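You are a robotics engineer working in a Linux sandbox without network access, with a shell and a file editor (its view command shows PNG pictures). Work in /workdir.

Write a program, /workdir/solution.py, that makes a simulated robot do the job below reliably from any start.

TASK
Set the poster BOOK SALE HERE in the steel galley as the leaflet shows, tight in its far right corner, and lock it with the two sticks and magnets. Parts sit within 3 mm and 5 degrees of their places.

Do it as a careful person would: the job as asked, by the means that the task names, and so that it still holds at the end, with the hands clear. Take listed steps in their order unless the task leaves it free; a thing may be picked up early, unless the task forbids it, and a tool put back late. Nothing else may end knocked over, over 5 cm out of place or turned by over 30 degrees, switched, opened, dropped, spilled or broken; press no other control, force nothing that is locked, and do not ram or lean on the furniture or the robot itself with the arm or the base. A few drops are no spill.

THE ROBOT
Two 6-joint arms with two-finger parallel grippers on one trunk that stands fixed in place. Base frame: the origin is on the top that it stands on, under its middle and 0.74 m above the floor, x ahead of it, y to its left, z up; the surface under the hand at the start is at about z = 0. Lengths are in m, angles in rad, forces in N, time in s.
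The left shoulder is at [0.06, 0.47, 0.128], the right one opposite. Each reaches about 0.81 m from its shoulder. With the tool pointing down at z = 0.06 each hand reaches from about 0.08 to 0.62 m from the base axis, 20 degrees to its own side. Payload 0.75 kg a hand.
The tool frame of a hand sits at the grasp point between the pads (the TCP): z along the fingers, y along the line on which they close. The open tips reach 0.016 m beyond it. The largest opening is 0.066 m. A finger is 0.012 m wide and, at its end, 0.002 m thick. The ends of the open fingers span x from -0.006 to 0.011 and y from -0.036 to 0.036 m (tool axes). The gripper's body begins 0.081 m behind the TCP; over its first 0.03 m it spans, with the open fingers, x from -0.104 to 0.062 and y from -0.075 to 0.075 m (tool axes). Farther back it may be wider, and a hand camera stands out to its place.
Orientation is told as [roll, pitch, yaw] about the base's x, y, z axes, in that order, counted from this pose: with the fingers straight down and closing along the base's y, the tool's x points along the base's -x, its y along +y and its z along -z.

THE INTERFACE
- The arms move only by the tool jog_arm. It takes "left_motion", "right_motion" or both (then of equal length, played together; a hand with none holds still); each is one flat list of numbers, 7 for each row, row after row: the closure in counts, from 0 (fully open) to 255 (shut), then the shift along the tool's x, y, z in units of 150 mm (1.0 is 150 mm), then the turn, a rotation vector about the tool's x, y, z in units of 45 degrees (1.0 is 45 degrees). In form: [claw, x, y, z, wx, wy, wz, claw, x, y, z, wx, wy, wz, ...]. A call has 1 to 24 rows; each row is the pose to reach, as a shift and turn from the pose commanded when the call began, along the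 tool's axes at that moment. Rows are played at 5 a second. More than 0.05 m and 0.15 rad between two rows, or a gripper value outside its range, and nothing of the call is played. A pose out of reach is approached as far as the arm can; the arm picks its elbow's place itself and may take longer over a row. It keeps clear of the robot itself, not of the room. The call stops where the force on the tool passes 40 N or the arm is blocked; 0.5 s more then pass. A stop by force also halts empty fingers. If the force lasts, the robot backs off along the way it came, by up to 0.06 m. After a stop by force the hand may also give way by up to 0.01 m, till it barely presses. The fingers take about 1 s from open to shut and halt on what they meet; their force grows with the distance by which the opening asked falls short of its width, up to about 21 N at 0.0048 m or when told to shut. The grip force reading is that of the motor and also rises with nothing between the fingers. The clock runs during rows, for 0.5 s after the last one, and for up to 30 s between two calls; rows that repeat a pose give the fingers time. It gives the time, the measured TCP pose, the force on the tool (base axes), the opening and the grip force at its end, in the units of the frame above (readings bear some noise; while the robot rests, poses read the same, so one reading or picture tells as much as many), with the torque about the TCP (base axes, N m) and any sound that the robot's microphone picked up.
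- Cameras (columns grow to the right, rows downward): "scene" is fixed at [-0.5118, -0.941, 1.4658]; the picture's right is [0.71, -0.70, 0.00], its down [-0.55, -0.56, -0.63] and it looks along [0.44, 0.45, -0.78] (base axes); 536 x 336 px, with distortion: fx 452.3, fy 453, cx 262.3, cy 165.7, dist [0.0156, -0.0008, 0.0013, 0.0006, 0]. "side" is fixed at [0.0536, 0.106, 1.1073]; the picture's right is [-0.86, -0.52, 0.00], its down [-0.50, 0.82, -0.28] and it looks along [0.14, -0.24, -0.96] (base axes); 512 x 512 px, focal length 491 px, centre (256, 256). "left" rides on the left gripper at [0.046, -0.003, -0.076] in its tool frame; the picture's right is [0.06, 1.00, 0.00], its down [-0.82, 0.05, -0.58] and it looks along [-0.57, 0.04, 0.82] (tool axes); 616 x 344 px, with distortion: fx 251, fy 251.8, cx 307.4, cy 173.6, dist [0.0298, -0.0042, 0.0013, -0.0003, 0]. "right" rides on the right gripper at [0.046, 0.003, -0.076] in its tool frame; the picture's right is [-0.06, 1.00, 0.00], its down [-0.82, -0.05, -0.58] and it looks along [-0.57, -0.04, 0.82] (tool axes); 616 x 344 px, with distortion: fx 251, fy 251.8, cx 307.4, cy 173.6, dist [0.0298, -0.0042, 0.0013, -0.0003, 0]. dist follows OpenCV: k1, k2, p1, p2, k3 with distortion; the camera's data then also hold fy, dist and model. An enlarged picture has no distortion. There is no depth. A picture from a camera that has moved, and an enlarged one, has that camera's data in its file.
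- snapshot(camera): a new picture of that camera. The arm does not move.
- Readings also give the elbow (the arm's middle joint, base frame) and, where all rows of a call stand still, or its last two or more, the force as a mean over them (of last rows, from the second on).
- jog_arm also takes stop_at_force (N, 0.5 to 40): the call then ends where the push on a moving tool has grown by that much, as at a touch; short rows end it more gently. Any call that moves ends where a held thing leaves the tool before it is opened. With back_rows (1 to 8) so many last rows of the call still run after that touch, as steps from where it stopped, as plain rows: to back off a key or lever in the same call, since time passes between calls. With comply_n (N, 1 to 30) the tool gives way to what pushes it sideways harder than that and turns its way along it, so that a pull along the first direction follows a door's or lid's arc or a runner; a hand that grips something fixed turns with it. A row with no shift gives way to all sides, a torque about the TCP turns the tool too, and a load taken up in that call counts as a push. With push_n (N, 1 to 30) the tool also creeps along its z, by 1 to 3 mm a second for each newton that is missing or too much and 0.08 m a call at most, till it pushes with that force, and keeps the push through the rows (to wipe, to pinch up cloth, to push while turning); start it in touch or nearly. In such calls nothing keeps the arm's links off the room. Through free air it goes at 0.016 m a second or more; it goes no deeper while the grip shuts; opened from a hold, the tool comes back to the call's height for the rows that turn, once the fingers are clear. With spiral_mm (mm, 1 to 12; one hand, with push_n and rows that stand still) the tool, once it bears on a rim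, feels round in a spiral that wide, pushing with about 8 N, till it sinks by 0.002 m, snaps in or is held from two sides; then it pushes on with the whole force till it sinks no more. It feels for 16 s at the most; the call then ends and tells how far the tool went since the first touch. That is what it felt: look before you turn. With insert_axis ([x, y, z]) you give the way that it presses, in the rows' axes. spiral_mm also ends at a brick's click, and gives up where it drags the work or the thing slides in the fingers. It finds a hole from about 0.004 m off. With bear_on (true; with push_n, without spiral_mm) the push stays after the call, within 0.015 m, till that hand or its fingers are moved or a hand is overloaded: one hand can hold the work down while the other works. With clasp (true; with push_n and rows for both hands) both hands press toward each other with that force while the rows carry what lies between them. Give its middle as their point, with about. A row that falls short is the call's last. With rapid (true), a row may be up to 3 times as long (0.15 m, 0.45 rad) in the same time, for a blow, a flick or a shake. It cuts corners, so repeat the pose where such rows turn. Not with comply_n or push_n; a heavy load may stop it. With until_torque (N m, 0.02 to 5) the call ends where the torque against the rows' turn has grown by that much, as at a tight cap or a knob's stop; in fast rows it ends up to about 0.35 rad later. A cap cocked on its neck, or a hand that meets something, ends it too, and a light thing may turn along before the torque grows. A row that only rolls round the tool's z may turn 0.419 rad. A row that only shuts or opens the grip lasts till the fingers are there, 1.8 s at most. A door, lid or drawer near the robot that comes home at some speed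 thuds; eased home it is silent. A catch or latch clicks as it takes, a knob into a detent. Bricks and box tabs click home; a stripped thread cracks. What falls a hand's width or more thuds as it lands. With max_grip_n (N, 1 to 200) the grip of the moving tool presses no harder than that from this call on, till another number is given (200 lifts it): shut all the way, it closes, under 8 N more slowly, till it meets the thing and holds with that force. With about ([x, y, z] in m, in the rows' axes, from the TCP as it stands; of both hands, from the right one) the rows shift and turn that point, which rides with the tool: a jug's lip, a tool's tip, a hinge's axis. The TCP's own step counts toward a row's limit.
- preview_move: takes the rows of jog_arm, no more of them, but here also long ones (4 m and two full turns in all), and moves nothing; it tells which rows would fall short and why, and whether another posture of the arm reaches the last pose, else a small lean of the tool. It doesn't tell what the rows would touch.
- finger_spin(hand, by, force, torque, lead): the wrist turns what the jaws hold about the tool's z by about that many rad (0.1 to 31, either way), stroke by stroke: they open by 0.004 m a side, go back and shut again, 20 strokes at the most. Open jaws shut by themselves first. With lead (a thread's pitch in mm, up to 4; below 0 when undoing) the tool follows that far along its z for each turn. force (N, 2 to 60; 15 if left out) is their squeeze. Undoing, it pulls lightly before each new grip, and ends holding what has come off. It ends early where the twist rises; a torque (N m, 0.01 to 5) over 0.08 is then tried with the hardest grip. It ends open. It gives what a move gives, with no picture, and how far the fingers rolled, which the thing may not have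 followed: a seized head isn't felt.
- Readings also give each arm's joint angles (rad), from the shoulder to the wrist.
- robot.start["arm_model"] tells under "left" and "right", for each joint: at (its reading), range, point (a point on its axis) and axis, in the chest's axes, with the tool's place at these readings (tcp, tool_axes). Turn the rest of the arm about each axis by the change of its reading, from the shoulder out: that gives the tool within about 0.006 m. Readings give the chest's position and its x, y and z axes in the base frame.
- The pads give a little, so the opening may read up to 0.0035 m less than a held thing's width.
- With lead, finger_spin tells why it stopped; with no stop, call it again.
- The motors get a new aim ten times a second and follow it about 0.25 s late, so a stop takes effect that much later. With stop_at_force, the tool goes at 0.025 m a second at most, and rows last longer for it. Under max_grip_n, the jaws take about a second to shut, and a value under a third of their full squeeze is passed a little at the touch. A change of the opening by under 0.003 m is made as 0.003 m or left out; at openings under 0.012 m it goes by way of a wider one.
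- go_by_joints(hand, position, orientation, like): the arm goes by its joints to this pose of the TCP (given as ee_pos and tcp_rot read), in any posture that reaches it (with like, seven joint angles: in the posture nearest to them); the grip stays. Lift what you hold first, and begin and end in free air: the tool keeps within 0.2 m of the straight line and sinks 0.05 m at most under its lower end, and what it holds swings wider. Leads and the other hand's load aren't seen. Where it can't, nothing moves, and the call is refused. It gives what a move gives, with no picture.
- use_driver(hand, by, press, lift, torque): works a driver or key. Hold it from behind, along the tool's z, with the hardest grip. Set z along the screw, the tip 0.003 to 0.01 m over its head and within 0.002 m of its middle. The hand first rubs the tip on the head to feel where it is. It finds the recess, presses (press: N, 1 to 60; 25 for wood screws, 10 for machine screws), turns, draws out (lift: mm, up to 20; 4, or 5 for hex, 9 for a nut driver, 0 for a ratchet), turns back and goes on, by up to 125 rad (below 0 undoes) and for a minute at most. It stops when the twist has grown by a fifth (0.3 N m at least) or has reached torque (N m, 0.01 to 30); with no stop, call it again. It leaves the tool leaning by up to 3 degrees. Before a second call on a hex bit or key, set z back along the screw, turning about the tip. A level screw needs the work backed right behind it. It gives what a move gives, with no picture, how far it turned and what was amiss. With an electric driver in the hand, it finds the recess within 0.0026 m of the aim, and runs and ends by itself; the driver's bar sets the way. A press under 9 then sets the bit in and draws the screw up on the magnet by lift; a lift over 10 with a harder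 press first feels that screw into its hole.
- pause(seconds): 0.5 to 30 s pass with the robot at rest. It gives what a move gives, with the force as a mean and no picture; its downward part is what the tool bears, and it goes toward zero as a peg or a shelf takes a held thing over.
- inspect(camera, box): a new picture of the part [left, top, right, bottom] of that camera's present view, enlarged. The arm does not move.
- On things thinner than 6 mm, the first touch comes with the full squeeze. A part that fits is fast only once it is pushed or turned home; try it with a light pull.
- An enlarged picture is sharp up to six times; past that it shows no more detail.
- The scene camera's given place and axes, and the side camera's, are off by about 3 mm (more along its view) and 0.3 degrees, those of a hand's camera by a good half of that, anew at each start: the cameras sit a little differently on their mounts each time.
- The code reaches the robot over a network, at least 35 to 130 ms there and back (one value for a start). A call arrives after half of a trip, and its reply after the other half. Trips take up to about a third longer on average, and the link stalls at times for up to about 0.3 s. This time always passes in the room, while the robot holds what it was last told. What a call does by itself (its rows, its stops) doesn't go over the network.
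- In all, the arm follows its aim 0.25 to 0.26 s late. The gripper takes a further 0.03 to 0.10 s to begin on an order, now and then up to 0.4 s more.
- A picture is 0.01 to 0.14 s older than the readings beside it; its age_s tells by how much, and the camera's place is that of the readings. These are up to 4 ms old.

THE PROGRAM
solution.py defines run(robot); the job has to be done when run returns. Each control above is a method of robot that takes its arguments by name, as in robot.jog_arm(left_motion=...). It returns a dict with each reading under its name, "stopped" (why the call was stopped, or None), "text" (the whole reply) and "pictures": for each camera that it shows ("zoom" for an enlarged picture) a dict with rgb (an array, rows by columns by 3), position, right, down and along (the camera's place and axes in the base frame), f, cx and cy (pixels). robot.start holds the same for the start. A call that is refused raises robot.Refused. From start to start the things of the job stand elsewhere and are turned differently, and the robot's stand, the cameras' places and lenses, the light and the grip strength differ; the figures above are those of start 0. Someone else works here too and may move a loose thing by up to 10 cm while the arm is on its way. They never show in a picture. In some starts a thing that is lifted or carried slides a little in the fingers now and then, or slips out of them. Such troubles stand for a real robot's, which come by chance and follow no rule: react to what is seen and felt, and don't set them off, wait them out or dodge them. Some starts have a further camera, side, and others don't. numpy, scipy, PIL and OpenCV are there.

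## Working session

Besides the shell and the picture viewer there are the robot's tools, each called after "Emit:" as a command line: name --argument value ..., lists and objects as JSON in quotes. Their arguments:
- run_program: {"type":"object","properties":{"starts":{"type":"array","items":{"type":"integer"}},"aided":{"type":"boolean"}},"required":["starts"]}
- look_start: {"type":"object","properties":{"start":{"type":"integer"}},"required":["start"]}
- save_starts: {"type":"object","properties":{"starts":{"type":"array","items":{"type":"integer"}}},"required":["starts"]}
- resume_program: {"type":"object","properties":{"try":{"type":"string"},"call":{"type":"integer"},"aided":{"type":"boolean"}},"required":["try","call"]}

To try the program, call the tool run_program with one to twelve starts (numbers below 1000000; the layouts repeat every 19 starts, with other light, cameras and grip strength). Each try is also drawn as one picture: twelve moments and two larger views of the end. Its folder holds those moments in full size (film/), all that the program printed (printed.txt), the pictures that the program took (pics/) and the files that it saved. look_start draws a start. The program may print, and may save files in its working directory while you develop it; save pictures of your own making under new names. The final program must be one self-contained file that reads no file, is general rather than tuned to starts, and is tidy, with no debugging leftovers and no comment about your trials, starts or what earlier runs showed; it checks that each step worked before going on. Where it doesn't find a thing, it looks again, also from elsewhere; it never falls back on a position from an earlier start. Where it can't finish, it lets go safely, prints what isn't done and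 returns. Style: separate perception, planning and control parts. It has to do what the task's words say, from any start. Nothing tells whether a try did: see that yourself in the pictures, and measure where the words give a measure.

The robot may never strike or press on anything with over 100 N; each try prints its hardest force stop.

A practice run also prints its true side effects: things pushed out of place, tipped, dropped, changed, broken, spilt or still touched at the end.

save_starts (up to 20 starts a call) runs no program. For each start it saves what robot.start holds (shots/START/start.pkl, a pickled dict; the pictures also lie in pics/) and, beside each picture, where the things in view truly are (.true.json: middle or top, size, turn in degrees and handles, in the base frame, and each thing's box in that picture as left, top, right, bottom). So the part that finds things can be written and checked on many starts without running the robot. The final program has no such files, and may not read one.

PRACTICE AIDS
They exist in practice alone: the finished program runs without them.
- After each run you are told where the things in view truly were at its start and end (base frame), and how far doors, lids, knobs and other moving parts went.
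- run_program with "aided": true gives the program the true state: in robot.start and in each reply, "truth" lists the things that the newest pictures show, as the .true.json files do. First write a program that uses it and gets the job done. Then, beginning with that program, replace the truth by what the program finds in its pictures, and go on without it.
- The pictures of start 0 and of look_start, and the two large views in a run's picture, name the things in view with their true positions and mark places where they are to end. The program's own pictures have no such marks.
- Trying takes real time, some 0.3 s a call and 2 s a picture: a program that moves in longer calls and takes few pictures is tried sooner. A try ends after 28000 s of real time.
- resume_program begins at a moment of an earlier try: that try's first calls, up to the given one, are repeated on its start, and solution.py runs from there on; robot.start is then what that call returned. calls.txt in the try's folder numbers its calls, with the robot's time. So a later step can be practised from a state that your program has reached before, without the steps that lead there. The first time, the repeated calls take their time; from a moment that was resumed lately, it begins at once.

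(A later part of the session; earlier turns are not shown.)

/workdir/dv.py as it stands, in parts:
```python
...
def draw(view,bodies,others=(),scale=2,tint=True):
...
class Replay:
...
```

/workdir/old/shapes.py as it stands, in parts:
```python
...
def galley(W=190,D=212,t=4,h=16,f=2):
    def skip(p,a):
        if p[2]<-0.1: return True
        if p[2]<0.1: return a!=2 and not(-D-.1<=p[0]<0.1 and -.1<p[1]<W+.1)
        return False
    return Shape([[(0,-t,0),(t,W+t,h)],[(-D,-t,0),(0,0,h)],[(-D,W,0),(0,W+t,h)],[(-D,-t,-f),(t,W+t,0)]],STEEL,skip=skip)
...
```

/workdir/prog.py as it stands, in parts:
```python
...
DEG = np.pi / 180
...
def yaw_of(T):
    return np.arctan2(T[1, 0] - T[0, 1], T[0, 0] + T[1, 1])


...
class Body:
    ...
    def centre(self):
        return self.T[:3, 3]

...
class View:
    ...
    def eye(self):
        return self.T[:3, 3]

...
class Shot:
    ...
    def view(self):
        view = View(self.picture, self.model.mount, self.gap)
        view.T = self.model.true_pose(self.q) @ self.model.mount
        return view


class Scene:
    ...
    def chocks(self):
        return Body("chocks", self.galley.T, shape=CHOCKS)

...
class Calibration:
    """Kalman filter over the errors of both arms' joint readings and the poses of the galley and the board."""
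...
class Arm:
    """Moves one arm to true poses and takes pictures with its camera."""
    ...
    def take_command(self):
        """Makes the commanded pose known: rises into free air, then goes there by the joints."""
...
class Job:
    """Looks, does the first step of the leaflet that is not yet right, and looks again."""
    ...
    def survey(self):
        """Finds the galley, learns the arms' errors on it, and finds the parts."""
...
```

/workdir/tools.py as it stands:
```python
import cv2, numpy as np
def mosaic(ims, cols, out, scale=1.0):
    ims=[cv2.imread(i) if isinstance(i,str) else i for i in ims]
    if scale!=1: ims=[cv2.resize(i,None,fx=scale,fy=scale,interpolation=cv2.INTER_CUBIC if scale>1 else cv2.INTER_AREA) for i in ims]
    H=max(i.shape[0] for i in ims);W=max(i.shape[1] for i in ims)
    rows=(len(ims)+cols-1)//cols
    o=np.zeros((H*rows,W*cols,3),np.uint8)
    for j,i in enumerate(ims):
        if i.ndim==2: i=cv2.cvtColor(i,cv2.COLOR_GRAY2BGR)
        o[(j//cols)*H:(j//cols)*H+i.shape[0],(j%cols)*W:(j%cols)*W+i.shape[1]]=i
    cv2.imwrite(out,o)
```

```bash
cd /workdir; cat src/7_control.py src/8_job.py
```

```text
# ======================================================================================
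# Control
# ======================================================================================

class Interrupted(Exception):
    """A move was stopped, or cannot be made."""


class JointLag:
    """How far each soft joint rests from its command: it sags, and friction holds it back. Learns as the arm moves."""

    STIFFNESS = np.array([140, 115, 190, 40, 70, 19])  # N m per rad

    def __init__(self):
        # Per joint, in mrad: sag per m of gravity's lever, friction, friction per m of that lever, a constant.
        self.weights = np.array([[0, 3.2, 0, 0], [34.8, 7, 19.5, 0], [16.3, 0, 22, 0], [120, 2.8, 0, 0],
                                 [60, 4.5, 0, 0], [0, 4, 0, 0]]) * 1e-3
        doubt = np.array([[0, 1, 0, 0.5], [4, 2, 4, 2], [3, 2, 4, 2], [60, 1, 30, 1], [60, 1, 30, 1], [0, 1, 0, 1]])
        self.covs = np.array([np.diag((row * 1e-3) ** 2) for row in doubt])

    @staticmethod
    def _terms(model, q, directions):
        T, axes, points = model.chain(q)
        levers = np.array([(np.cross(mass - points, -EZ) * axes).sum(1) for mass in (points[2], points[4], T[:3, 3])])
        levers[0, 2:] = 0
        lever = np.array([0.3, 1, 0.3]) @ levers
        return np.c_[lever, -directions, -directions * np.abs(lever), np.ones(6)]

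    def command(self, model, q, directions, force):
        """The pose to command for the joints to come to q in these directions, pushing with that force."""
        lag = (self._terms(model, q, directions) * self.weights).sum(1)
        torques = model.jacobian(q, apply(model.pose(q), FINGERTIP))[:3].T @ force
        return model.pose(q - lag + torques / self.STIFFNESS)

    def learn(self, model, q, directions, miss):
        terms = self._terms(model, q, directions)
        for j in np.flatnonzero((np.abs(directions) == 1) & (np.abs(miss) < 0.02)):
            cov = self.covs[j] + np.diag([0, 1e-8, 1e-8, 2e-8])
            gain = cov @ terms[j] / (terms[j] @ cov @ terms[j] + 0.002 ** 2)
            self.weights[j] += gain * miss[j]
            self.covs[j] = cov - np.outer(gain, terms[j] @ cov)


class Arm:
    """Moves one arm to true poses and takes pictures with its camera."""

    ROW_SHIFT, ROW_TURN, ROWS_PER_CALL = 0.048, 0.145, 24

    def __init__(self, robot, hand):
        self.robot, self.hand = robot, hand
        self.model, self.lag = ArmModel(hand, robot.start), JointLag()
        self._read(robot.start)
        camera = camera_pose(robot.start["pictures"][hand])
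        self.model.read_mount = self.model.mount = inv(self.model.pose(self.q)) @ camera
        self.command, self.directions, self.claw = None, np.zeros(6), 0

    @property
    def pose(self):
        return self.model.true_pose(self.q)

    def _read(self, reply):
        R = Rotation.from_euler("xyz", reply[f"{self.hand}_tcp_rot"]).as_matrix() @ TOOL_DOWN
        q = self.model.solve(frame(R, reply[f"{self.hand}_ee_pos"]))
        self.q = np.array(reply[f"{self.hand}_joint angles"])[ArmModel.JOINTS] if q is None else q
        self.gap = reply[f"{self.hand}_finger_gap"]

    def shoot(self):
        picture = self.robot.snapshot(camera=self.hand)["pictures"][self.hand]
        q = self.model.solve(camera_pose(picture) @ inv(self.model.read_mount))
        self.q = self.q if q is None else q
        return Shot(picture, self.model, self.q, self.gap)

    def _play(self, commands):
        """Plays commanded poses as rows, with more rows between them where they lie too far apart."""
        poses = [self.command]
        for T in commands:
            last, d = poses[-1], offset(T, poses[-1])
            count = int(max(norm(d[:3]) / self.ROW_SHIFT, norm(d[3:]) / self.ROW_TURN)) + 1
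            poses += [moved(last, d * (i + 1) / count) for i in range(count)]
        for batch in np.array_split(poses[1:], -(-(len(poses) - 1) // self.ROWS_PER_CALL)):
            steps = [inv(self.command) @ T for T in batch]
            rows = [[self.claw, *step[:3, 3] / 0.15, *logm(step[:3, :3]) / (45 * DEG)] for step in steps]
            try:
                reply = self.robot.jog_arm(**{f"{self.hand}_motion": np.ravel(rows).round(6).tolist()})
            except self.robot.Refused as refusal:
                raise Interrupted(str(refusal)) from refusal
            self._read(reply)
            self.command = frame(orthonormal(batch[-1][:3, :3]), batch[-1][:3, 3])
            if reply["stopped"]:
                self.command = None
                raise Interrupted(reply["stopped"])

    def take_command(self):
        """Makes the commanded pose known: rises into free air, then goes there by the joints."""
        self.directions = np.zeros(6)
        here = self.model.pose(self.q)
        rise = max(0.075 - self.pose[2, 3], 0)
        if rise > 5 * MM:
            self.command = here
            try:
                self._play([shifted(here, (rise + 10 * MM) * EZ)])
            except Interrupted:
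                pass
        target = self.lag.command(self.model, self.q, self.directions, np.zeros(3))
        angles = Rotation.from_matrix(target[:3, :3] @ TOOL_DOWN).as_euler("xyz")
        self.command = None
        try:
            reply = self.robot.go_by_joints(hand=self.hand, position=target[:3, 3].tolist(),
                                            orientation=angles.tolist(), like=np.insert(self.q, 2, 0).tolist())
        except self.robot.Refused as refusal:
            raise Interrupted(str(refusal)) from refusal
        self._read(reply)
        self.command = target

    def grip(self, gap):
        self.claw = int(round(255 * np.clip(1 - gap / FULL_GAP, 0, 1)))
        self._play([self.command])

    def follow(self, poses, gap=None, force=None, pace=0.042):
        """Moves along straight lines through the poses, pace a row; with a force, it ends in touch and presses."""
        if gap is not None:
            self.claw = int(round(255 * np.clip(1 - gap / FULL_GAP, 0, 1)))
        model, none = self.model, np.zeros(3)
        way = [self.pose]
        for T in poses:
            last, d = way[-1], offset(T, way[-1])
            count = int(np.ceil(max(norm(d[:3]) / pace, norm(d[3:]) / 0.14) - 0.02))
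            way += [moved(last, d * (i + 1) / count) for i in range(count)]
        if len(way) > 1 and norm(offset(way[-1], way[-2]) * [1, 1, 1, 0.3, 0.3, 0.3]) > 12 * MM:
            way.insert(-1, moved(way[-2], 0.75 * offset(way[-1], way[-2])))
        angles = [self.q] + [model.readings_for(T) for T in way[1:]]
        if any(q is None for q in angles):
            raise Interrupted("out of reach")
        commands, directions = [self.command], np.zeros(6)
        for before, q in zip(angles, angles[1:]):
            directions = np.clip((q - before) / 0.002, -1, 1)
            preload = self.lag.command(model, before, directions, none)
            if norm(offset(preload, commands[-1])[:3]) > 5 * MM:
                commands.append(preload)
            commands.append(self.lag.command(model, q, directions, none))
        commands.append(self.lag.command(model, angles[-1], directions, none if force is None else force))
        if force is not None:
            commands.append(commands[-1])
        commands.append(self.lag.command(model, angles[-1], np.zeros(6), none))
        self._play(commands[1:])
        if force is None and norm(self.miss(way[-1])) < 6 * MM:
            self.lag.learn(model, self.q, directions, self.q - angles[-1])

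    def miss(self, T):
        """How far the fingertips are from where they would be at T."""
        return apply(self.pose, FINGERTIP) - apply(T, FINGERTIP)

    def reach(self, T, tolerance, gap=None):
        """Goes straight to a pose and corrects till the fingertips are within the tolerance, or nearly."""
        for attempt in range(4):
            self.follow([T], gap)
            miss = norm(self.miss(T))
            if (miss < tolerance and norm(offset(T, self.pose)[3:]) < DEG) or (attempt and miss > 6 * MM):
                break
        if miss > tolerance + 3 * MM:
            raise Interrupted("something is in the hand's way")

    def descend(self, T, hover, gap=None):
        """Comes down from above, lining up first where the fingers are still clear of everything."""
        self.reach(moved(T, 0.5 * offset(hover, T)), 2.5 * MM, gap)
        self.reach(T, 1.5 * MM)


# ======================================================================================
# The job
# ======================================================================================

class Stuck(Exception):
    """The job cannot be finished."""


class Job:
    """Looks, does the first step of the leaflet that is not yet right, and looks again."""

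    TIGHT, STILL_TIGHT, ALLOWED = 1.2 * MM, 1.9 * MM, 2.6 * MM

    def __init__(self, robot):
        self.arms = [Arm(robot, "right"), Arm(robot, "left")]
        self.scene = Scene()
        self.planner = Planner(self.scene, self.arms)
        self.slots = leaflet_steps()
        self.done = set()
        self.tries = Counter()
        self.carrying = None  # the transfer under way
        self.load = None  # the held part, in the tool frame
        self.looked_from = None  # the hand and the pose of the latest look, while nothing has moved since
        self.approaches = 0
        self.surveyed = False
        self.reached = 0  # how many of the slots have been right so far

    # ---- moving about and looking

    def travel(self, arm, goal, gap=None):
        self.looked_from = None
        if arm.command is None:
            arm.take_command()
        if norm(offset(goal, arm.pose) * [1, 1, 0.5, 0.1, 0.1, 0.1]) > 0.08:
            arm.model.local_fix = np.eye(4)
        route = self.planner.route(arm, goal, self.load)
        if route is None:
            raise Interrupted("no route")
        if route[0][2, 3] > arm.pose[2, 3] + 10 * MM:
            arm.follow(route[:1])
        arm.follow(route[1:], gap)

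    def park(self, arm):
        home = tool_pose(arm.model.shoulder + [0.2, 0, 0.06], 0, 0)
        if norm(offset(home, arm.pose)[:3]) > 0.04:
            self.travel(arm, home, FULL_GAP)

    def go(self, arm, goal):
        """Brings one hand to a pose, with the other out of its way."""
        self.park(self.arms[1 - self.arms.index(arm)])
        self.travel(arm, goal, None if self.load else FULL_GAP)

    def look(self, arm):
        arm.model.local_fix = np.eye(4)
        view = arm.shoot().view()
        expected = view.T
        if self.load:
            self.scene.measure_load(view, arm.pose, self.load)
        emptied = [slot for slot in self.slots if slot in self.done and slot not in self.filled()]
        self.scene.observe(view, [Body(slot.kind, self.scene.galley.T @ slot.T) for slot in emptied])
        arm.model.local_fix = view.T @ inv(expected)
        self.looked_from = arm

    def visit(self, arm, viewpoints):
        """Goes to each (point, height, yaw, lean) in turn that the hand can reach."""
        for point, height, yaw, lean in viewpoints:
            pose = self.planner.viewpoint(arm, point, height, yaw * DEG, lean * DEG)
            if pose is not None:
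                self.go(arm, pose)
                yield arm

    @staticmethod
    def sweep(arm, x=0.3, facing=-90, height=0.235):
        side = arm.model.side
        return [(np.array([x, side * y]), height, facing * side, -10) for y in np.arange(0.56, -0.05, -0.075)]

    def survey(self):
        """Finds the galley, learns the arms' errors on it, and finds the parts."""
        scene, shots, found = self.scene, {}, {}
        for arm in self.arms:
            shots[arm] = []
            for x in (0.3, 0.42, 0.18):
                shots[arm] += [arm.shoot() for _ in self.visit(arm, self.sweep(arm, x))][::-1]
                found[arm], quality = find_galley(shot.view() for shot in shots[arm])
                if quality > 0.2:
                    break
            else:
                raise Stuck("the galley is not to be seen")
            middle, side = apply(found[arm], [-DEPTH * MM / 2, WIDTH * MM / 2, 0]), arm.model.side
            around = [(middle, 0.13, -90 * side, 5), (middle + 0.05 * EX, 0.08, -80 * side, 30),
                      (middle + 0.06 * EX, 0.09, 0, 25), (middle, 0.15, 0, -10), (middle, 0.11, 90 * side, -20)]
            shots[arm][3:3] = [arm.shoot() for _ in self.visit(arm, around)]
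            tips = [(View(shot.picture, arm.model.mount, shot.gap), shot.gap) for shot in shots[arm][:10]]
            arm.model.mount = shifted(arm.model.mount, measure_mount(tips))
        calibrate(scene, [(shots[arm], found[arm]) for arm in self.arms])
        everything = [shot for arm in self.arms for shot in shots[arm]]
        scene.find_leaflet(shot.view() for shot in everything)
        for shot in everything:
            scene.observe(shot.view())
        scene.lost.clear()
        self.surveyed = True

    def search_near(self, part):
        """Looks all round the place from which a part has gone."""
        for arm in sorted(self.arms, key=lambda arm: norm(arm.model.shoulder - part.centre))[:1]:
            ways = [(0, 0, 0.12), (0, 0, 0.2), (-0.08, 0, 0.17), (0, 0.09, 0.17), (0.08, 0, 0.17), (0, -0.09, 0.17)]
            facing = -60 * arm.model.side
            for _ in self.visit(arm, [(part.centre + [dx, dy, 0], height, facing * (i % 2), -5)
                                      for i, (dx, dy, height) in enumerate(ways)]):
                self.look(arm)
                if part not in self.scene.lost:
                    return
        self.scene.lost.remove(part)

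    def search_everywhere(self, kind):
        """Goes over the table again, lower and from elsewhere, till a loose part of that kind shows."""
        for x, facing in ((0.42, -90), (0.18, -90), (0.3, 90), (0.5, 0), (0.3, 0), (0.12, 0)):
            for arm in self.arms:
                for _ in self.visit(arm, self.sweep(arm, x, facing, 0.15)):
                    self.look(arm)
                    if self.loose(kind):
                        return
        raise Stuck(f"no {kind} is to be found")

    # ---- what is to be done next

    def filled(self):
        return occupants(self.scene, self.slots[:self.reached + 1])

    def loose(self, kind):
        placed = self.filled().values()
        return [part for part in self.scene.parts if part.kind == kind and part not in placed]

    def next_plan(self):
        """The first slot that is not known to be right and a plan for it; no slot when all are."""
        for number, slot in enumerate(self.slots):
            if number > self.reached:
                self.reached = number
                if slot.kind == "magnet" and self.slots[number - 1].kind != "magnet":
                    self.scene.doubt_everything()
                    return self.next_plan()
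            filled = self.filled()
            part, looks = filled.get(slot), self.tries[slot, "look"]
            fault = "missing" if part is None else self.fault(slot, part)
            unsure = part and np.trace(part.cov[:2, :2]) > (1.8 * MM) ** 2
            if looks < 3 and (slot in self.done if fault else unsure):
                return slot, self.planner.inspection(apply(self.scene.galley.T, slot.T[:3, 3]), looks)
            if fault:
                self.done.discard(slot)
                return slot, self.remedy(slot, filled, fault)
            if unsure:
                part.cov = spread(1, 0.5, 1, 1)
            self.tries[slot, "look"] = 0
            self.done.add(slot)
        if self.reached < len(self.slots):
            self.reached = len(self.slots)
            self.scene.doubt_everything()
            return self.next_plan()
        return None, None

    def fault(self, slot, part):
        """What is amiss with the part in the slot, if anything."""
        pushes = self.tries[slot, "push"]
        limit = self.STILL_TIGHT if slot in self.done else self.TIGHT
        if pushes >= 4 or self.tries[slot, "all"] >= 8:
            limit = self.ALLOWED
        if max(looseness(self.scene, slot, part, direction) for direction in slot.tight) > limit:
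            return "loose" if pushes < 7 else "astray"
        sideways = norm(np.cross(slot.tight[0], misfit(self.scene, slot, part)[:3] * [1, 1, 0]))
        return "astray" if len(slot.tight) == 1 and sideways > limit + 0.3 * MM else None

    def remedy(self, slot, filled, fault):
        if fault == "loose":
            direction = max(slot.tight, key=lambda direction: looseness(self.scene, slot, filled[slot], direction))
            return self.planner.push(slot, direction, filled)
        if fault == "astray":
            return self.planner.transfer([filled[slot]], slot)
        in_the_way = intruders(self.scene, slot, filled)
        if len(in_the_way) == 1 and in_the_way[0].kind == slot.kind:
            return self.planner.transfer(in_the_way, slot)
        if in_the_way:
            return min(filter(None, map(self.planner.set_aside, in_the_way)), key=lambda plan: plan.cost, default=None)
        if not self.loose(slot.kind):
            self.search_everywhere(slot.kind)
        return self.planner.transfer(self.loose(slot.kind), slot)

    # ---- doing it

    def pick(self, plan):
        arm, part = plan.arm, plan.part
        arm.descend(part.T @ plan.grasp.T, plan.hover, plan.gap)
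        arm.grip(0)
        if not -5 * MM < arm.gap - plan.grasp.width < 3 * MM:
            arm.grip(plan.gap)
            raise Interrupted("the grasp missed")
        miss = arm.miss(part.T @ plan.grasp.T) @ arm.pose[:3, :3]
        self.load = Body(part.kind, shifted(inv(plan.grasp.T), -miss * [1, 0, 1]))
        self.carrying = plan
        self.scene.parts.remove(part)
        arm.follow([plan.hover])

    def deliver(self):
        """Carries the held part over its place, looks at both, and sets it down."""
        plan, load, arm = self.carrying, self.load, self.carrying.arm
        for attempt in range(4):
            landing = self.planner.landing_of(arm, load, plan)
            if attempt and norm(offset(landing.hover, arm.pose) * [1, 1, 0.5, 0.1, 0.1, 0.1]) < 15 * MM:
                break
            self.go(arm, landing.hover)
            self.check_load()
            grasped = load.T
            self.look(arm)
            if plan.is_nudge and norm(offset(load.T, grasped) * [1, 1, 1, 0.05, 0.05, 0.05]) < 5 * MM:
                load.T = grasped  # the arm errs alike in lifting and in setting down on the same spot
        plan.setbacks += 1
        arm.descend(landing.low, landing.hover)
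        self.check_load()
        home = shifted(landing.rest @ inv(load.T), 2 * MM * landing.slide)
        arm.follow([shifted(home, 2.5 * MM * EZ), shifted(home, -2 * MM * EZ)], force=landing.slide - EZ, pace=6 * MM)
        self.let_go(landing.rest, landing.gap)
        self.withdraw(arm)

    def check_load(self):
        if self.carrying.arm.gap < self.carrying.grasp.width - 5.5 * MM:
            raise Interrupted("the part has slipped out")

    def let_go(self, T, gap):
        part, arm = self.carrying.part, self.carrying.arm
        part.T, part.cov = T, spread(2, 0.5, 1, 2)
        self.scene.parts.append(part)
        self.scene.disturb(part.corners())
        self.carrying = self.load = None
        arm.grip(gap)

    def push(self, slot, plan):
        arm = plan.arm
        arm.descend(plan.start, plan.hover, plan.gap)
        force = min(1 + self.tries[slot, "push"], 4) + 5 * any(each.kind == "magnet" for each in plan.parts)
        arm.follow([shifted(plan.end, 1.5 * MM * plan.direction)], force=force * plan.direction, pace=7 * MM)
        for each, part in plan.parts.items():
            along = self.scene.galley.T[:3, :3] @ misfit(self.scene, each, part)[:3] @ plan.direction
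            part.T, part.cov = shifted(part.T, -along * plan.direction), spread(2, 0.5, 1, 3)
        self.scene.disturb(np.vstack([part.corners() for part in plan.parts.values()]))
        self.withdraw(arm, -6 * MM * plan.direction)

    def withdraw(self, arm, back=np.zeros(3)):
        """Lifts the hand off the work, opens it and looks at the result."""
        clear = shifted(arm.pose, back)
        arm.follow([clear, shifted(clear, 25 * MM * EZ), shifted(clear, HOVER * EZ)])
        arm.grip(FULL_GAP)
        self.look(arm)

    def step(self):
        """Does one thing toward the goal; tells whether the goal is reached."""
        if not self.surveyed:
            self.survey()
        elif self.load:
            self.deliver()
        elif self.scene.lost:
            self.search_near(self.scene.lost[0])
        else:
            slot, plan = self.next_plan()
            if slot is None:
                return True
            if plan is None or self.tries[slot, "all"] > 30:
                raise Stuck(f"no way was found to set {slot.name}")
            self.carry_out(slot, plan)
        return False

    def carry_out(self, slot, plan):
        """Goes above the work and looks; acts only on a plan that was made from such a look."""
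        near = norm(offset(plan.hover, plan.arm.pose) * [1, 1, 0.5, 0.1, 0.1, 0.1]) < 25 * MM
        if type(plan) is Look or not (near and self.looked_from is plan.arm):
            self.approaches += 1
            self.tries[slot, "all"] += self.approaches > 4
            self.tries[slot, "look"] += type(plan) is Look
            self.go(plan.arm, plan.hover)
            self.look(plan.arm)
            return
        self.approaches, self.looked_from = 0, None
        self.tries[slot, "all"] += 1
        self.tries[slot, "push"] = self.tries[slot, "push"] + 1 if isinstance(plan, Push) else 0
        self.tries[slot, "look"] = 0
        try:
            if isinstance(plan, Push):
                self.push(slot, plan)
            else:
                self.pick(plan)
        except Interrupted:
            self.planner.failures.append(plan.hover)
            raise

    def recover(self):
        """After a setback: brings the hands up, and finds out what they hold and what has changed."""
        for arm in self.arms:
            low = arm.pose[2, 3] < 0.06
            if low:
                self.scene.disturb(apply(arm.pose, FINGERTIP)[None])
            if arm.command is None:
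                arm.take_command()
            elif low:
                arm.follow([shifted(arm.pose, HOVER * EZ)])
            holder = self.carrying and self.carrying.arm is arm
            if holder and arm.gap < self.carrying.grasp.width - 5.5 * MM:
                self.carrying.part.T = arm.pose @ self.load.T
                self.scene.lose(self.carrying.part)
                self.carrying = self.load = None
            elif holder or not (low and self.surveyed):
                continue
            arm.grip(FULL_GAP)
            self.look(arm)

    def work(self):
        setbacks, shaken = 0, True
        while setbacks < 40:
            try:
                if shaken:
                    self.recover()
                shaken = False
                if self.step():
                    return
            except Interrupted as reason:
                print("Setback:", reason)
                setbacks, shaken = setbacks + 1, True
        raise Stuck("too many setbacks")

    def retire(self):
        """Sets down what is still held, on a free spot, and draws the hands back."""
        for _ in range(4):
            try:
                self.recover()
                if self.load:
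                    self.carrying.setbacks = 9
                    self.deliver()
                for arm in self.arms:
                    self.park(arm)
                return
            except Interrupted as reason:
                print("Setback:", reason)


def run(robot):
    job = Job(robot)
    try:
        job.work()
        print("The poster is set and locked.")
    except Stuck as reason:
        print(f"Stopped: {reason}. Not done:", ", ".join(slot.name for slot in job.slots if slot not in job.done))
    job.retire()
```

```bash
cd /workdir; cat t2.py; cat dv.py; cat build.py; cat ev.sh; ls dbg; wc -l dbg/*
```

```text
from dv import *
for d in sys.argv[1:]:
    s=int(d.split('start')[1]); rb=Replay(d,strict=False); job=Job(rb); t=time.time()
    shots=[]; o=Arm.shoot
    def shoot(self): shots.append(o(self)); return shots[-1]
    Arm.shoot=shoot
    for a in job.arms: a.take_command()
    job.survey(); Arm.shoot=o
    sc=job.scene
    print('galley',sc.galley.centre*1e3,round(yaw_of(sc.galley.T)/DEG,2),'board',(inv(sc.galley.T)@sc.board.T)[:2,3]*1e3,[l.shape.boxes[0,:,1] for l in sc.leaflet],'t %.1f'%(time.time()-t))
    for a in job.arms: print(a.model.errors[:6]/DEG,a.model.errors[6:]*100,(a.model.mount-a.model.read_mount)[:3,3]*1e3)
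    compare(sc,s)
    pickle.dump((shots,sc.galley.T,sc.board.T,[(p.kind,p.T) for p in sc.parts]),open(f'tmp/shots{s}.pkl','wb'))
import os
os.environ['OPENBLAS_NUM_THREADS']='1'
import subprocess,pickle,json,time,sys
subprocess.run(['python','/workdir/build.py'])
from prog import *
import prog
from tools import mosaic
np.set_printoptions(precision=2,suppress=True,linewidth=170)
def truth(s): return json.load(open(f'/workdir/shots/{s%19}/pics/000_side.true.json'))['things']
def kind_of(n):
    return n.split()[1].upper() if 'block' in n else 'strip' if 'strip' in n else 'side stick' if 'side' in n else 'foot stick' if 'foot' in n else 'magnet' if 'magnet' in n else None
def draw(view,bodies,others=(),scale=2,tint=True):
    im=cv2.resize(np.clip(view.rgb[:,:,::-1]*1.25,0,255).astype(np.uint8),None,fx=scale,fy=scale,interpolation=cv2.INTER_CUBIC)
    if tint: im[cv2.resize(view.free,None,fx=scale,fy=scale,interpolation=cv2.INTER_NEAREST)==0,0]=90
    if not bodies: return im
    e=expected_edges(view,bodies,list(others))
    if len(e.owner):
        d,w,t=match_edges(view,e,3)
        hit=(np.minimum(w*2,1)*np.exp(-0.5*d**2)).max(1)
        for u,h in zip(e.pixels,hit): cv2.circle(im,tuple(((u+.5)*scale*8-4).astype(int).tolist()),int(5+1.5*scale),(0,255,0) if h>.5 else (0,0,255),-1,cv2.LINE_AA,3)
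    for b in bodies:
        if b.kind in SHAPES: cv2.putText(im,b.kind[:5],tuple((view.project(b.centre)*scale+[8,-8]).astype(int).tolist()),0,0.25*scale+.1,(255,255,255),1)
    return im
import glob
def load_calls(d):
    f=open(d+'/calls.pkl','rb'); start=pickle.load(f); calls=[]
    while True:
        try: calls.append(pickle.load(f))
        except EOFError: break
    files=sorted(glob.glob(d+'/pics/*.png'))
    files=[x for x in files if x.endswith(('_left.png','_right.png'))]
    n=sum(len(c[2]['pictures']) for c in calls if isinstance(c[2],dict))
    files=files[len(files)-n:] if len(files)>=n else files
    i=0
    for c in calls:
        if isinstance(c[2],dict):
            for p in c[2]['pictures'].values(): p['file']=files[i] if i<len(files) else None; i+=1
    return start,calls
def with_rgb(p):
    p=dict(p); p['rgb']=cv2.imread(p['file'])[:,:,::-1].copy(); assert int(p['rgb'].sum())==p['sum']; return p
class End(BaseException): pass
class Replay:
    class Refused(Exception): pass
    def __init__(s,d,until=10**9,strict=True): s.start,s.calls=load_calls(d); s.n=0; s.until=until; s.npic=0; s.t=0; s.strict=strict
    def __getattr__(s,name):
        def call(**kw):
            while not s.strict and s.n<len(s.calls) and name=='snapshot' and s.calls[s.n][0]!=name: s.n+=1
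            if s.n>=min(s.until,len(s.calls)): raise End()
            if s.calls[s.n][0]!=name:
                if s.strict: print('diverged at',s.n); raise End()
                return s.last
            n,k,r=s.calls[s.n]; s.n+=1
            if isinstance(r,str): raise s.Refused(r)
            r=dict(r); r['pictures']={c:with_rgb(p) for c,p in r['pictures'].items()}; s.npic+=len(r['pictures'])
            if name!='snapshot': s.last=r; s.t=r['t']
            return r
        return call
def compare(scene,s,verbose=False):
    T=[t for t in truth(s) if kind_of(t['name'])]; used=[]; errs=[]; out=[]
    for t in T:
        k=kind_of(t['name']); c=[p for p in scene.parts if p.kind==k and norm(p.centre-t['centre'])<0.03]
        if not c: out.append(f"MISSING {k} {t['centre']} tilt {t['tilt']}"); continue
        p=min(c,key=lambda p:norm(p.centre-t['centre'])); used.append(p); per=360 if k in GLYPHS and k!='O' else 180
        dy=(yaw_of(p.T)/DEG-t['yaw']+per/2)%per-per/2; e=(p.centre-t['centre'])*1e3; errs.append(np.r_[e,dy if abs(dy)<90 else 0])
        if verbose or norm(e)>9 or abs(dy)>6 or abs(tilt_of(p.T)/DEG-t['tilt'])>4: out.append(f"{k} e={e.round(1)} dyaw={dy:.0f} tilt {tilt_of(p.T)/DEG:.0f}/{t['tilt']} sc {p.score:.2f}")
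    errs=np.array(errs)
    print(s,'mean',errs.mean(0),'sd',errs.std(0),'extra',[(p.kind,(p.centre*1e3).round().astype(int).tolist(),round(tilt_of(p.T)/DEG)) for p in scene.parts if p not in used]); 
    for o in out: print('    ',o)
def load_looks(d):
    start,calls=load_calls(d); pics=[p for c in calls if isinstance(c[2],dict) for p in c[2]['pictures'].values()]
    f=open(d+'/looks.pkl','rb'); L={}
    while True:
        try: l=pickle.load(f)
        except EOFError: break
        if l['pic']<len(pics): l['picture']=pics[l['pic']]; l['start']=start; L[l['pic']+1]=l
    return L
def unpack(t):
    b=Body(t[0],t[1],t[2]); b.belief=t[3]; b.score=t[4]; b.sharpest=t[5] if len(t)>5 else 1; return b
def restore(l):
    sc=Scene(); sc.set_galley(l['galley']); sc.board.T=l['board']; sc.parts=[unpack(t) for t in l['parts']]
    sc.leaflet=[Body('leaflet',T,shape=Shape(TABLE,[b/MM])) for T,b in l['leaflet']]
    m=ArmModel(l['hand'],l['start']); m.errors=l['errors']; m.mount=l['mount']; m.read_mount=l['read_mount']
    pic=with_rgb(l['picture']); q=m.solve(camera_pose(pic)@inv(m.read_mount))
    return sc,Shot(pic,m,q,l['gap']),l['load'] and unpack(l['load'])
def redo(l):
    sc,shot,load=restore(l); v=shot.view(); tool=shot.model.true_pose(shot.q); extra=[]
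    if load: 
        free=v.free.copy(); sc.measure_load(v,tool,load)
    sc.observe(v)
    if load: v.free=free; extra=[Body(load.kind,v.T@inv(shot.model.mount)@load.T)]
    return sc,v,extra
def desc(p): return '%s(%s y%.0f t%.0f s%.2f b%.1f)'%(p.kind,' '.join('%.0f'%v for v in p.centre*1e3),yaw_of(p.T)/DEG,tilt_of(p.T)/DEG,p.score,p.belief)
def occ(sc): return ' '.join('%s %.1f %.1f %.1f s%.2f;'%(k.kind[:4],*misfit(sc,k,p)[:2]*1e3,misfit(sc,k,p)[5]/DEG,p.score) for k,p in occupants(sc,leaflet_steps()).items())
import glob,sys,os
src=''.join(open(f).read() for f in sorted(glob.glob('/workdir/src/[0-9]*.py')))
open('/workdir/prog.py','w').write(src)
if len(sys.argv)>1:
    if sys.argv[1]=='final': open('/workdir/solution.py','w').write(src)
    else: open('/workdir/solution.py','w').write(src+'\n\n'+''.join(open('/workdir/dbg/'+a+'.py').read() for a in sys.argv[1:]))
#!/bin/bash
# ev.sh run [from to] : only unusual events
grep -v "follow\|grip" runs/$1/log.txt | sed 's/ cpu [0-9.]*//; s/letter //; s/  */ /g' | awk -v a=${2:-0} -v b=${3:-9999} '{n=substr($2,2)+0; if(n>=a&&n<=b)print}' | grep "GONE\|NEW\|RECOVER\|None" | sed 's/fix \[[^]]*\] [0-9.]* //; s/|.*//' | cut -c1-${4:-260}
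full.py
preview.py
rec.py
surveyonly.py
  42 dbg/full.py
  25 dbg/preview.py
  36 dbg/rec.py
   5 dbg/surveyonly.py
 108 total
```

```bash
cd /workdir; ls runs/012_start11; head -50 runs/012_start11/log.txt | cut -c1-200
```

```text
calls.pkl
calls.txt
film
film.png
log.txt
looks.pkl
pics
printed.txt
solution.py
[0 p0 t0] RECOVER None
[3 p0 t5]    follow l [-80.4 231.  -38. ] to [259.7 470.  187.9] miss [ 0.9 -0.8  0.4] rot 0.3  gap 66.0
[4 p0 t10]    follow r [  12.4 -499.3   -1.4] to [ 300. -540.  235.] miss [0.6 0.7 0.4] rot 0.2  gap 66.0
[6 p1 t11]    follow r [ 0.7 75.8 -0.4] to [ 300. -465.  235.] miss [-0.6 -0.3  1.7] rot 0.3  gap 66.0
[8 p2 t13]    follow r [ 1.9 76.8 -1.3] to [ 300. -390.  235.] miss [-1.  -0.3  0.5] rot 0.1  gap 66.0
[10 p3 t15]    follow r [ 2.4 76.8 -0.2] to [ 300. -315.  235.] miss [-0.5 -0.8 -0.4] rot 0.2  gap 66.0
[12 p4 t16]    follow r [ 1.7 77.1  0.5] to [ 300. -240.  235.] miss [-0.3 -0.6 -0.6] rot 0.3  gap 66.0
[14 p5 t18]    follow r [ 1.4 77.   0.7] to [ 300. -165.  235.] miss [-0.7 -0.7  0.2] rot 0.1  gap 66.0
[16 p6 t20]    follow r [ 0.1 57.1 -0.5] to [ 297.9 -109.9  235. ] miss [-0.5  0.4 -0.7] rot 0.2  gap 66.0
[18 p7 t21]    follow r [-4.7 -3.8  0.7] to [ 291.3 -114.6  235. ] miss [ 0.6  1.3 -2.1] rot 0.0  gap 66.0
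[20 p8 t23]    follow r [-2.8 15.6  2. ] to [288.  -99.5 235. ] miss [-0.8  0.3 -0.9] rot 0.4  gap 66.0
[22 p9 t26]    follow r [  57.4   74.4 -102.8] to [343.4 -22.2 130. ] miss [-0.8 -1.3 -2.8] rot 0.7  gap 66.0
[24 p10 t28]    follow r [ 61.3  39.7 -47.9] to [403.5  22.   80. ] miss [-1.1 -0.2 -4.9] rot 0.5  gap 66.0
[26 p11 t32]    follow r [-18.3  -6.7  15.3] to [385.9   9.1  90. ] miss [-0.1  0.8 -0.8] rot 0.2  gap 66.0
[28 p12 t35]    follow r [-28.9 -98.6  60.1] to [346.9 -88.7 150. ] miss [0.2 0.8 0.7] rot 0.3  gap 66.0
[30 p13 t39]    follow r [  4.9 107.2 -42.1] to [358.   27.8 110. ] miss [ 0.3  0.2 -0.5] rot 0.2  gap 66.0
[32 p14 t44]    follow r [ -96.5 -488.5   80.6] to [ 260.1 -470.   187.9] miss [0.4 0.7 0.3] rot 0.2  gap 66.0
[33 p14 t48]    follow l [36.1 64.7 45.9] to [300. 540. 235.] miss [-0.8  0.7  0.3] rot 0.2  gap 66.0
[35 p15 t49]    follow l [  0.3 -75.   -0.3] to [300. 465. 235.] miss [ 0.1  0.6 -0.5] rot 0.2  gap 66.0
[37 p16 t51]    follow l [ -0.6 -75.    0.4] to [300. 390. 235.] miss [-0.1 -0.2  0.1] rot 0.1  gap 66.0
[39 p17 t52]    follow l [ -0.6 -74.2  -0.1] to [300. 315. 235.] miss [ 0.1 -0.7  0.2] rot 0.1  gap 66.0
[41 p18 t54]    follow l [ -0.6 -73.8  -0.4] to [300. 240. 235.] miss [-1.  -0.6  0.2] rot 0.1  gap 66.0
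[43 p19 t56]    follow l [  0.3 -73.9  -0.2] to [300. 165. 235.] miss [-0.5 -0.6  0. ] rot 0.2  gap 66.0
[45 p20 t58]    follow l [ -2.1 -54.   -0.3] to [297.9 109.9 235. ] miss [0.3 0.4 1.3] rot 0.3  gap 66.0
[47 p21 t59]    follow l [-7.7  4.7 -1.6] to [291.2 114.6 235. ] miss [ 0.9  0.2 -0.2] rot 0.2  gap 66.0
[49 p22 t61]    follow l [ -4.7 -14.6   0.1] to [287.9  99.5 235. ] miss [-0.3  0.  -0.5] rot 0.1  gap 66.0
[51 p23 t63]    follow l [  32.4  -83.5 -103.6] to [320.7  11.1 130. ] miss [-0.   0.1 -2.4] rot 0.2  gap 66.0
[53 p24 t66]    follow l [ 49.4   2.1 -48.4] to [371.5   5.9  80. ] miss [ 0.1  1.1 -1.2] rot 0.2  gap 66.0
[55 p25 t70]    follow l [-10.7 -31.6  11.5] to [364.  -19.9  90. ] miss [-0.  -0.1 -0.2] rot 0.1  gap 66.0
[57 p26 t72]    follow l [-21.9  79.2  59.3] to [332.1  58.9 150. ] miss [ 0.6 -0.1  2.2] rot 0.5  gap 66.0
[59 p27 t76]    follow l [-12.7 -50.5 -43.7] to [326.    0.1 110. ] miss [-0.6  0.3 -1.4] rot 0.3  gap 66.0
[60 p28 t76] galley [401.4 -40.5  13. ] S(158 -95 11 y3 t0 s0.68 b0.0) side stick(371 -151 17 y91 t0 s0.22 b0.1) F(300 -102 16 y-94 t6 s0.68 b0.0) foot stick(421 -146 19 y90 t90 s0.40 b0.1) strip(495 
[60 p28 t76] plan letter 1 (B) of BOOK FETCH right cost 1.1 B(209 -300 12 y-121 t0 s0.26 b0.0) w 42 gap 66 lean 14 cpu 0.1
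[61 p28 t95]    follow l [-36.9 434.7  90.1] to [259.7 470.  187.9] miss [ 0.  -0.6 -0.8] rot 0.2  gap 66.0
[62 p28 t98]    follow r [ -55.7  153.3 -103. ] to [ 208.7 -300.1   59. ] miss [ 0.5 -0.7 -0.8] rot 0.4  gap 66.0
[63 p29 t98]   look r fix [-4.3 -0.9  5.5] 1.2 cpu 0.8  GONE R(219 -172 9 y-33 t2 s0.13 b0.0) GONE B(209 -300 12 y-121 t0 s0.02 b0.0) NEW R(211 -197 11 y-36 t4 s0.85 b0.0) NEW O(277 -247 6 y-0 t3 s0.8
[64 p29 t102]    follow r [25.4  1.9 60.9] to [ 228.7 -300.1  120. ] miss [-0.3  0.2 -0.3] rot 0.1  gap 66.0
[65 p30 t102]   look r fix [-1.9 -4.7  2.8] 0.6 cpu 1.0  GONE magnet(373 -383 14 y78 t0 s0.09 b0.0) GONE E(240 -394 12 y-138 t0 s0.07 b0.0) NEW B(202 -320 -2 y-123 t5 s0.98 b0.0) NEW magnet(331 -385 1
[66 p30 t105]    follow r [ 32.  -93.8   0.5] to [ 260.3 -393.6  120. ] miss [-0.5  0.5 -1. ] rot 0.1  gap 66.0
[67 p31 t105]   look r fix [-7.5  1.1 -2.1] 1.0 cpu 0.7  GONE O(273 -240 21 y5 t10 s0.15 b0.0) NEW O(283 -244 17 y-2 t4 s0.69 b0.0) |
[68 p31 t108]    follow r [-11.9  20.9  81.2] to [ 250.3 -376.3  200. ] miss [-0.1 -0.4  0.2] rot 0.2  gap 66.0
[69 p32 t108]   look r fix [-8.4 -0.9  2.8] 1.6 cpu 0.8  GONE B(202 -320 -2 y-123 t5 s0.20 b0.0) NEW B(207 -312 9 y-123 t5 s0.78 b0.0) NEW E(209 -387 11 y-136 t0 s0.64 b0.0) |
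[69 p32 t108] plan letter 1 (B) of BOOK FETCH right cost 1.6 B(207 -312 9 y-123 t5 s0.78 b0.0) w 42 gap 66 lean 7 cpu 0.1
[70 p32 t112]    follow r [ -46.3   59.6 -142.4] to [ 205.5 -313.8   56.8] miss [-0.  -0.1 -0.4] rot 0.3  gap 66.0
[71 p33 t112]   look r fix [-2.8 -1.2  8.3] 1.4 cpu 0.8  GONE magnet(337 -383 14 y-109 t0 s0.04 b0.0) GONE O(282 -236 21 y-1 t0 s0.09 b0.0) GONE B(207 -312 12 y-123 t0 s0.21 b0.0) NEW O(278 -246 8 y0 
[72 p33 t115]    follow r [157.3 -68.9  63.2] to [ 356.8 -383.3  120. ] miss [-0.5  0.9  0.2] rot 0.2  gap 66.0
[73 p34 t115]   look r fix [ 1.1 -1.4  0.7] 0.2 cpu 0.6  GONE E(424 -315 11 y-6 t0 s0.17 b0.0) NEW E(438 -338 8 y-8 t3 s0.70 b0.0) NEW side stick(392 -177 19 y90 t90 s0.53 b0.0) NEW magnet(356 -384 15
[73 p34 t115] plan letter 1 (B) of BOOK FETCH right cost 1.3 B(194 -331 11 y-124 t1 s0.56 b0.0) w 42 gap 56 lean 7 cpu 0.1
[74 p34 t119]    follow r [-165.9   52.6  -61.2] to [ 194.2 -331.2   58.7] miss [-0.1  0.2 -0.5] rot 0.2  gap 66.0
[75 p35 t119]   look r fix [-4.8 -1.3 12.1] 0.8 cpu 0.4  GONE E(209 -387 12 y-136 t0 s0.02 b0.0) |
```

```bash
cd /workdir; cat > t13.py <<'EOF'
from dv import *
# survey debugging: t13.py RUN -> prints find_galley and calibration steps, saves the shots
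for d in sys.argv[1:]:
    s=int(d.split('start')[1]); rb=Replay(d,strict=False); job=Job(rb)
    shots=[]; o=Arm.shoot
    def shoot(self): shots.append(o(self)); return shots[-1]
    Arm.shoot=shoot
    fg=prog.find_galley
    def find(v):
        r=fg(v); print('find_galley',r[0][:3,3]*1e3,round(yaw_of(r[0])/DEG),round(r[1],2)); return r
    prog.find_galley=find
    oa=Calibration.add; of=prog.fit; last={}
    def fit_(*a,**k):
        last['r']=of(*a,**k); return last['r']
    prog.fit=fit_
    def add(self,shot,reaches,correction=np.eye(4)):
        ok=oa(self,shot,reaches,correction); r=last['r']
        print([i for i,x in enumerate(shots) if x is shot][0],shot.model.hand[0],ok,r.count.round(),r.score,self.scene.galley.centre[:2]*1e3,round(yaw_of(self.scene.galley.T)/DEG,1),shot.model.errors[:6]/DEG); return ok
    Calibration.add=add
    for a in job.arms: a.take_command()
    job.survey(); Arm.shoot=o; Calibration.add=oa; prog.fit=of; prog.find_galley=fg
    sc=job.scene
    pickle.dump((shots,sc.galley.T,sc.board.T,[(p.kind,p.T) for p in sc.parts]),open(f'tmp/shots{s}.pkl','wb'))
    ims=[draw(x.view(),[sc.galley,sc.board],[sc.chocks()],1) for x in shots]
    cv2.imwrite('tmp/a.png',np.vstack([np.hstack([ims[i] for i in r]) for r in ((5,8,9),(10,11,12),(13,21,22),(23,24,26))]))
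EOF
python t13.py runs/012_start11 | head -40
```

```text
find_galley [473.47 -36.6   13.  ] 6 0.56
find_galley [ 426.83 -121.31   13.  ] -3 0.7
8 r True [202.  74.] [0.58 0.2 ] [436.72 -44.39] 1.6 [ 0.29  1.93  0.84 -1.2  -5.19 -2.63]
7 r True [198.  77.] [0.59 0.22] [434.59 -45.35] 1.9 [ 0.45  1.96  0.77 -1.24 -4.9  -2.81]
6 r True [196.  79.] [0.58 0.22] [433.74 -45.91] 2.0 [ 0.52  1.91  0.76 -1.26 -4.74 -2.85]
9 r True [122. 137.] [0.63 0.22] [417.48 -41.17] 2.6 [ 2.76  0.85  1.79 -1.31 -4.57 -1.33]
10 r False [86. 92.] [0.37 0.17] [417.48 -41.17] 2.6 [ 2.76  0.85  1.79 -1.31 -4.57 -1.33]
11 r False [95. 24.] [0.18 0.02] [417.48 -41.17] 2.6 [ 2.76  0.85  1.79 -1.31 -4.57 -1.33]
12 r True [94. 50.] [0.68 0.03] [416.46 -41.82] 2.5 [ 2.87  0.72  1.94 -1.2  -4.53 -2.36]
13 r True [103.  19.] [0.61 0.01] [408.36 -36.64] 2.5 [ 4.04  0.67  1.96 -1.16 -4.44 -2.08]
5 r True [204.  74.] [0.51 0.1 ] [410.89 -39.87] 2.4 [ 3.64  0.6   2.   -1.16 -4.41 -2.33]
4 r False [231.  82.] [0.44 0.02] [410.89 -39.87] 2.4 [ 3.64  0.6   2.   -1.16 -4.41 -2.33]
3 r False [160.  89.] [0.44 0.01] [410.89 -39.87] 2.4 [ 3.64  0.6   2.   -1.16 -4.41 -2.33]
2 r False [108.  54.] [0.32 0.09] [410.89 -39.87] 2.4 [ 3.64  0.6   2.   -1.16 -4.41 -2.33]
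1 r False [69. 68.] [0.14 0.07] [410.89 -39.87] 2.4 [ 3.64  0.6   2.   -1.16 -4.41 -2.33]
0 r False [ 0. 72.] [0.   0.12] [410.89 -39.87] 2.4 [ 3.64  0.6   2.   -1.16 -4.41 -2.33]
22 l True [214.  57.] [0.53 0.02] [412.4  -41.75] 2.2 [-0.91  0.11  0.79 -0.94  5.2   2.08]
21 l True [216.  57.] [0.53 0.04] [412.71 -41.99] 2.2 [-0.65  0.08  0.73 -1.26  5.27  2.35]
20 l False [216.  56.] [0.49 0.04] [412.71 -41.99] 2.2 [-0.65  0.08  0.73 -1.26  5.27  2.35]
23 l True [96. 75.] [0.72 0.2 ] [411.09 -42.77] 2.6 [ 0.22  0.03  1.04 -1.31  5.35  3.67]
24 l False [108.  64.] [0.39 0.38] [411.09 -42.77] 2.6 [ 0.22  0.03  1.04 -1.31  5.35  3.67]
25 l False [121.  38.] [0.47 0.07] [411.09 -42.77] 2.6 [ 0.22  0.03  1.04 -1.31  5.35  3.67]
26 l True [136.  38.] [0.65 0.04] [412.96 -44.43] 2.3 [ 0.31 -1.17  2.74 -1.38  4.5   4.99]
27 l True [102.  16.] [0.66 0.09] [414.44 -44.64] 1.9 [-0.18 -1.8   3.83 -1.48  3.84  4.24]
19 l True [192.  56.] [0.55 0.03] [413.8  -45.26] 2.0 [ 0.01 -1.69  3.56 -1.47  3.74  4.62]
18 l False [226.  55.] [0.45 0.11] [413.8  -45.26] 2.0 [ 0.01 -1.69  3.56 -1.47  3.74  4.62]
17 l False [224.  56.] [0.42 0.12] [413.8  -45.26] 2.0 [ 0.01 -1.69  3.56 -1.47  3.74  4.62]
16 l True [113.  64.] [0.62 0.07] [410.4  -44.16] 2.4 [ 0.49 -2.34  4.59 -1.51  3.19  5.47]
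15 l False [ 82. 105.] [0.58 0.04] [410.4  -44.16] 2.4 [ 0.49 -2.34  4.59 -1.51  3.19  5.47]
14 l False [ 64. 103.] [0.27 0.05] [410.4  -44.16] 2.4 [ 0.49 -2.34  4.59 -1.51  3.19  5.47]
8 r True [196.  77.] [0.58 0.23] [405.22 -36.11] 2.2 [ 3.37  0.33  3.02 -0.32 -5.43 -2.24]
7 r True [196.  76.] [0.59 0.24] [406.27 -37.28] 2.2 [ 3.42  0.43  2.97 -0.44 -5.43 -2.11]
6 r True [200.  79.] [0.59 0.22] [407.5  -37.79] 2.1 [ 3.41  0.42  2.99 -0.53 -5.44 -1.97]
9 r False [133. 129.] [0.14 0.18] [407.5  -37.79] 2.1 [ 3.41  0.42  2.99 -0.53 -5.44 -1.97]
10 r False [90. 88.] [0.15 0.3 ] [407.5  -37.79] 2.1 [ 3.41  0.42  2.99 -0.53 -5.44 -1.97]
11 r False [96. 25.] [0.21 0.02] [407.5  -37.79] 2.1 [ 3.41  0.42  2.99 -0.53 -5.44 -1.97]
12 r True [93. 48.] [0.67 0.06] [405.88 -44.36] 0.3 [ 3.47 -0.17  3.66 -0.16 -5.29 -0.53]
13 r True [104.  17.] [0.61 0.07] [406.6  -43.84] 1.2 [ 3.45 -0.54  4.24 -0.46 -5.59 -1.64]
5 r True [204.  75.] [0.49 0.17] [407.21 -44.89] 1.4 [ 3.35 -0.51  4.15 -0.45 -5.5  -1.86]
4 r False [230.  90.] [0.43 0.05] [407.21 -44.89] 1.4 [ 3.35 -0.51  4.15 -0.45 -5.5  -1.86]
```

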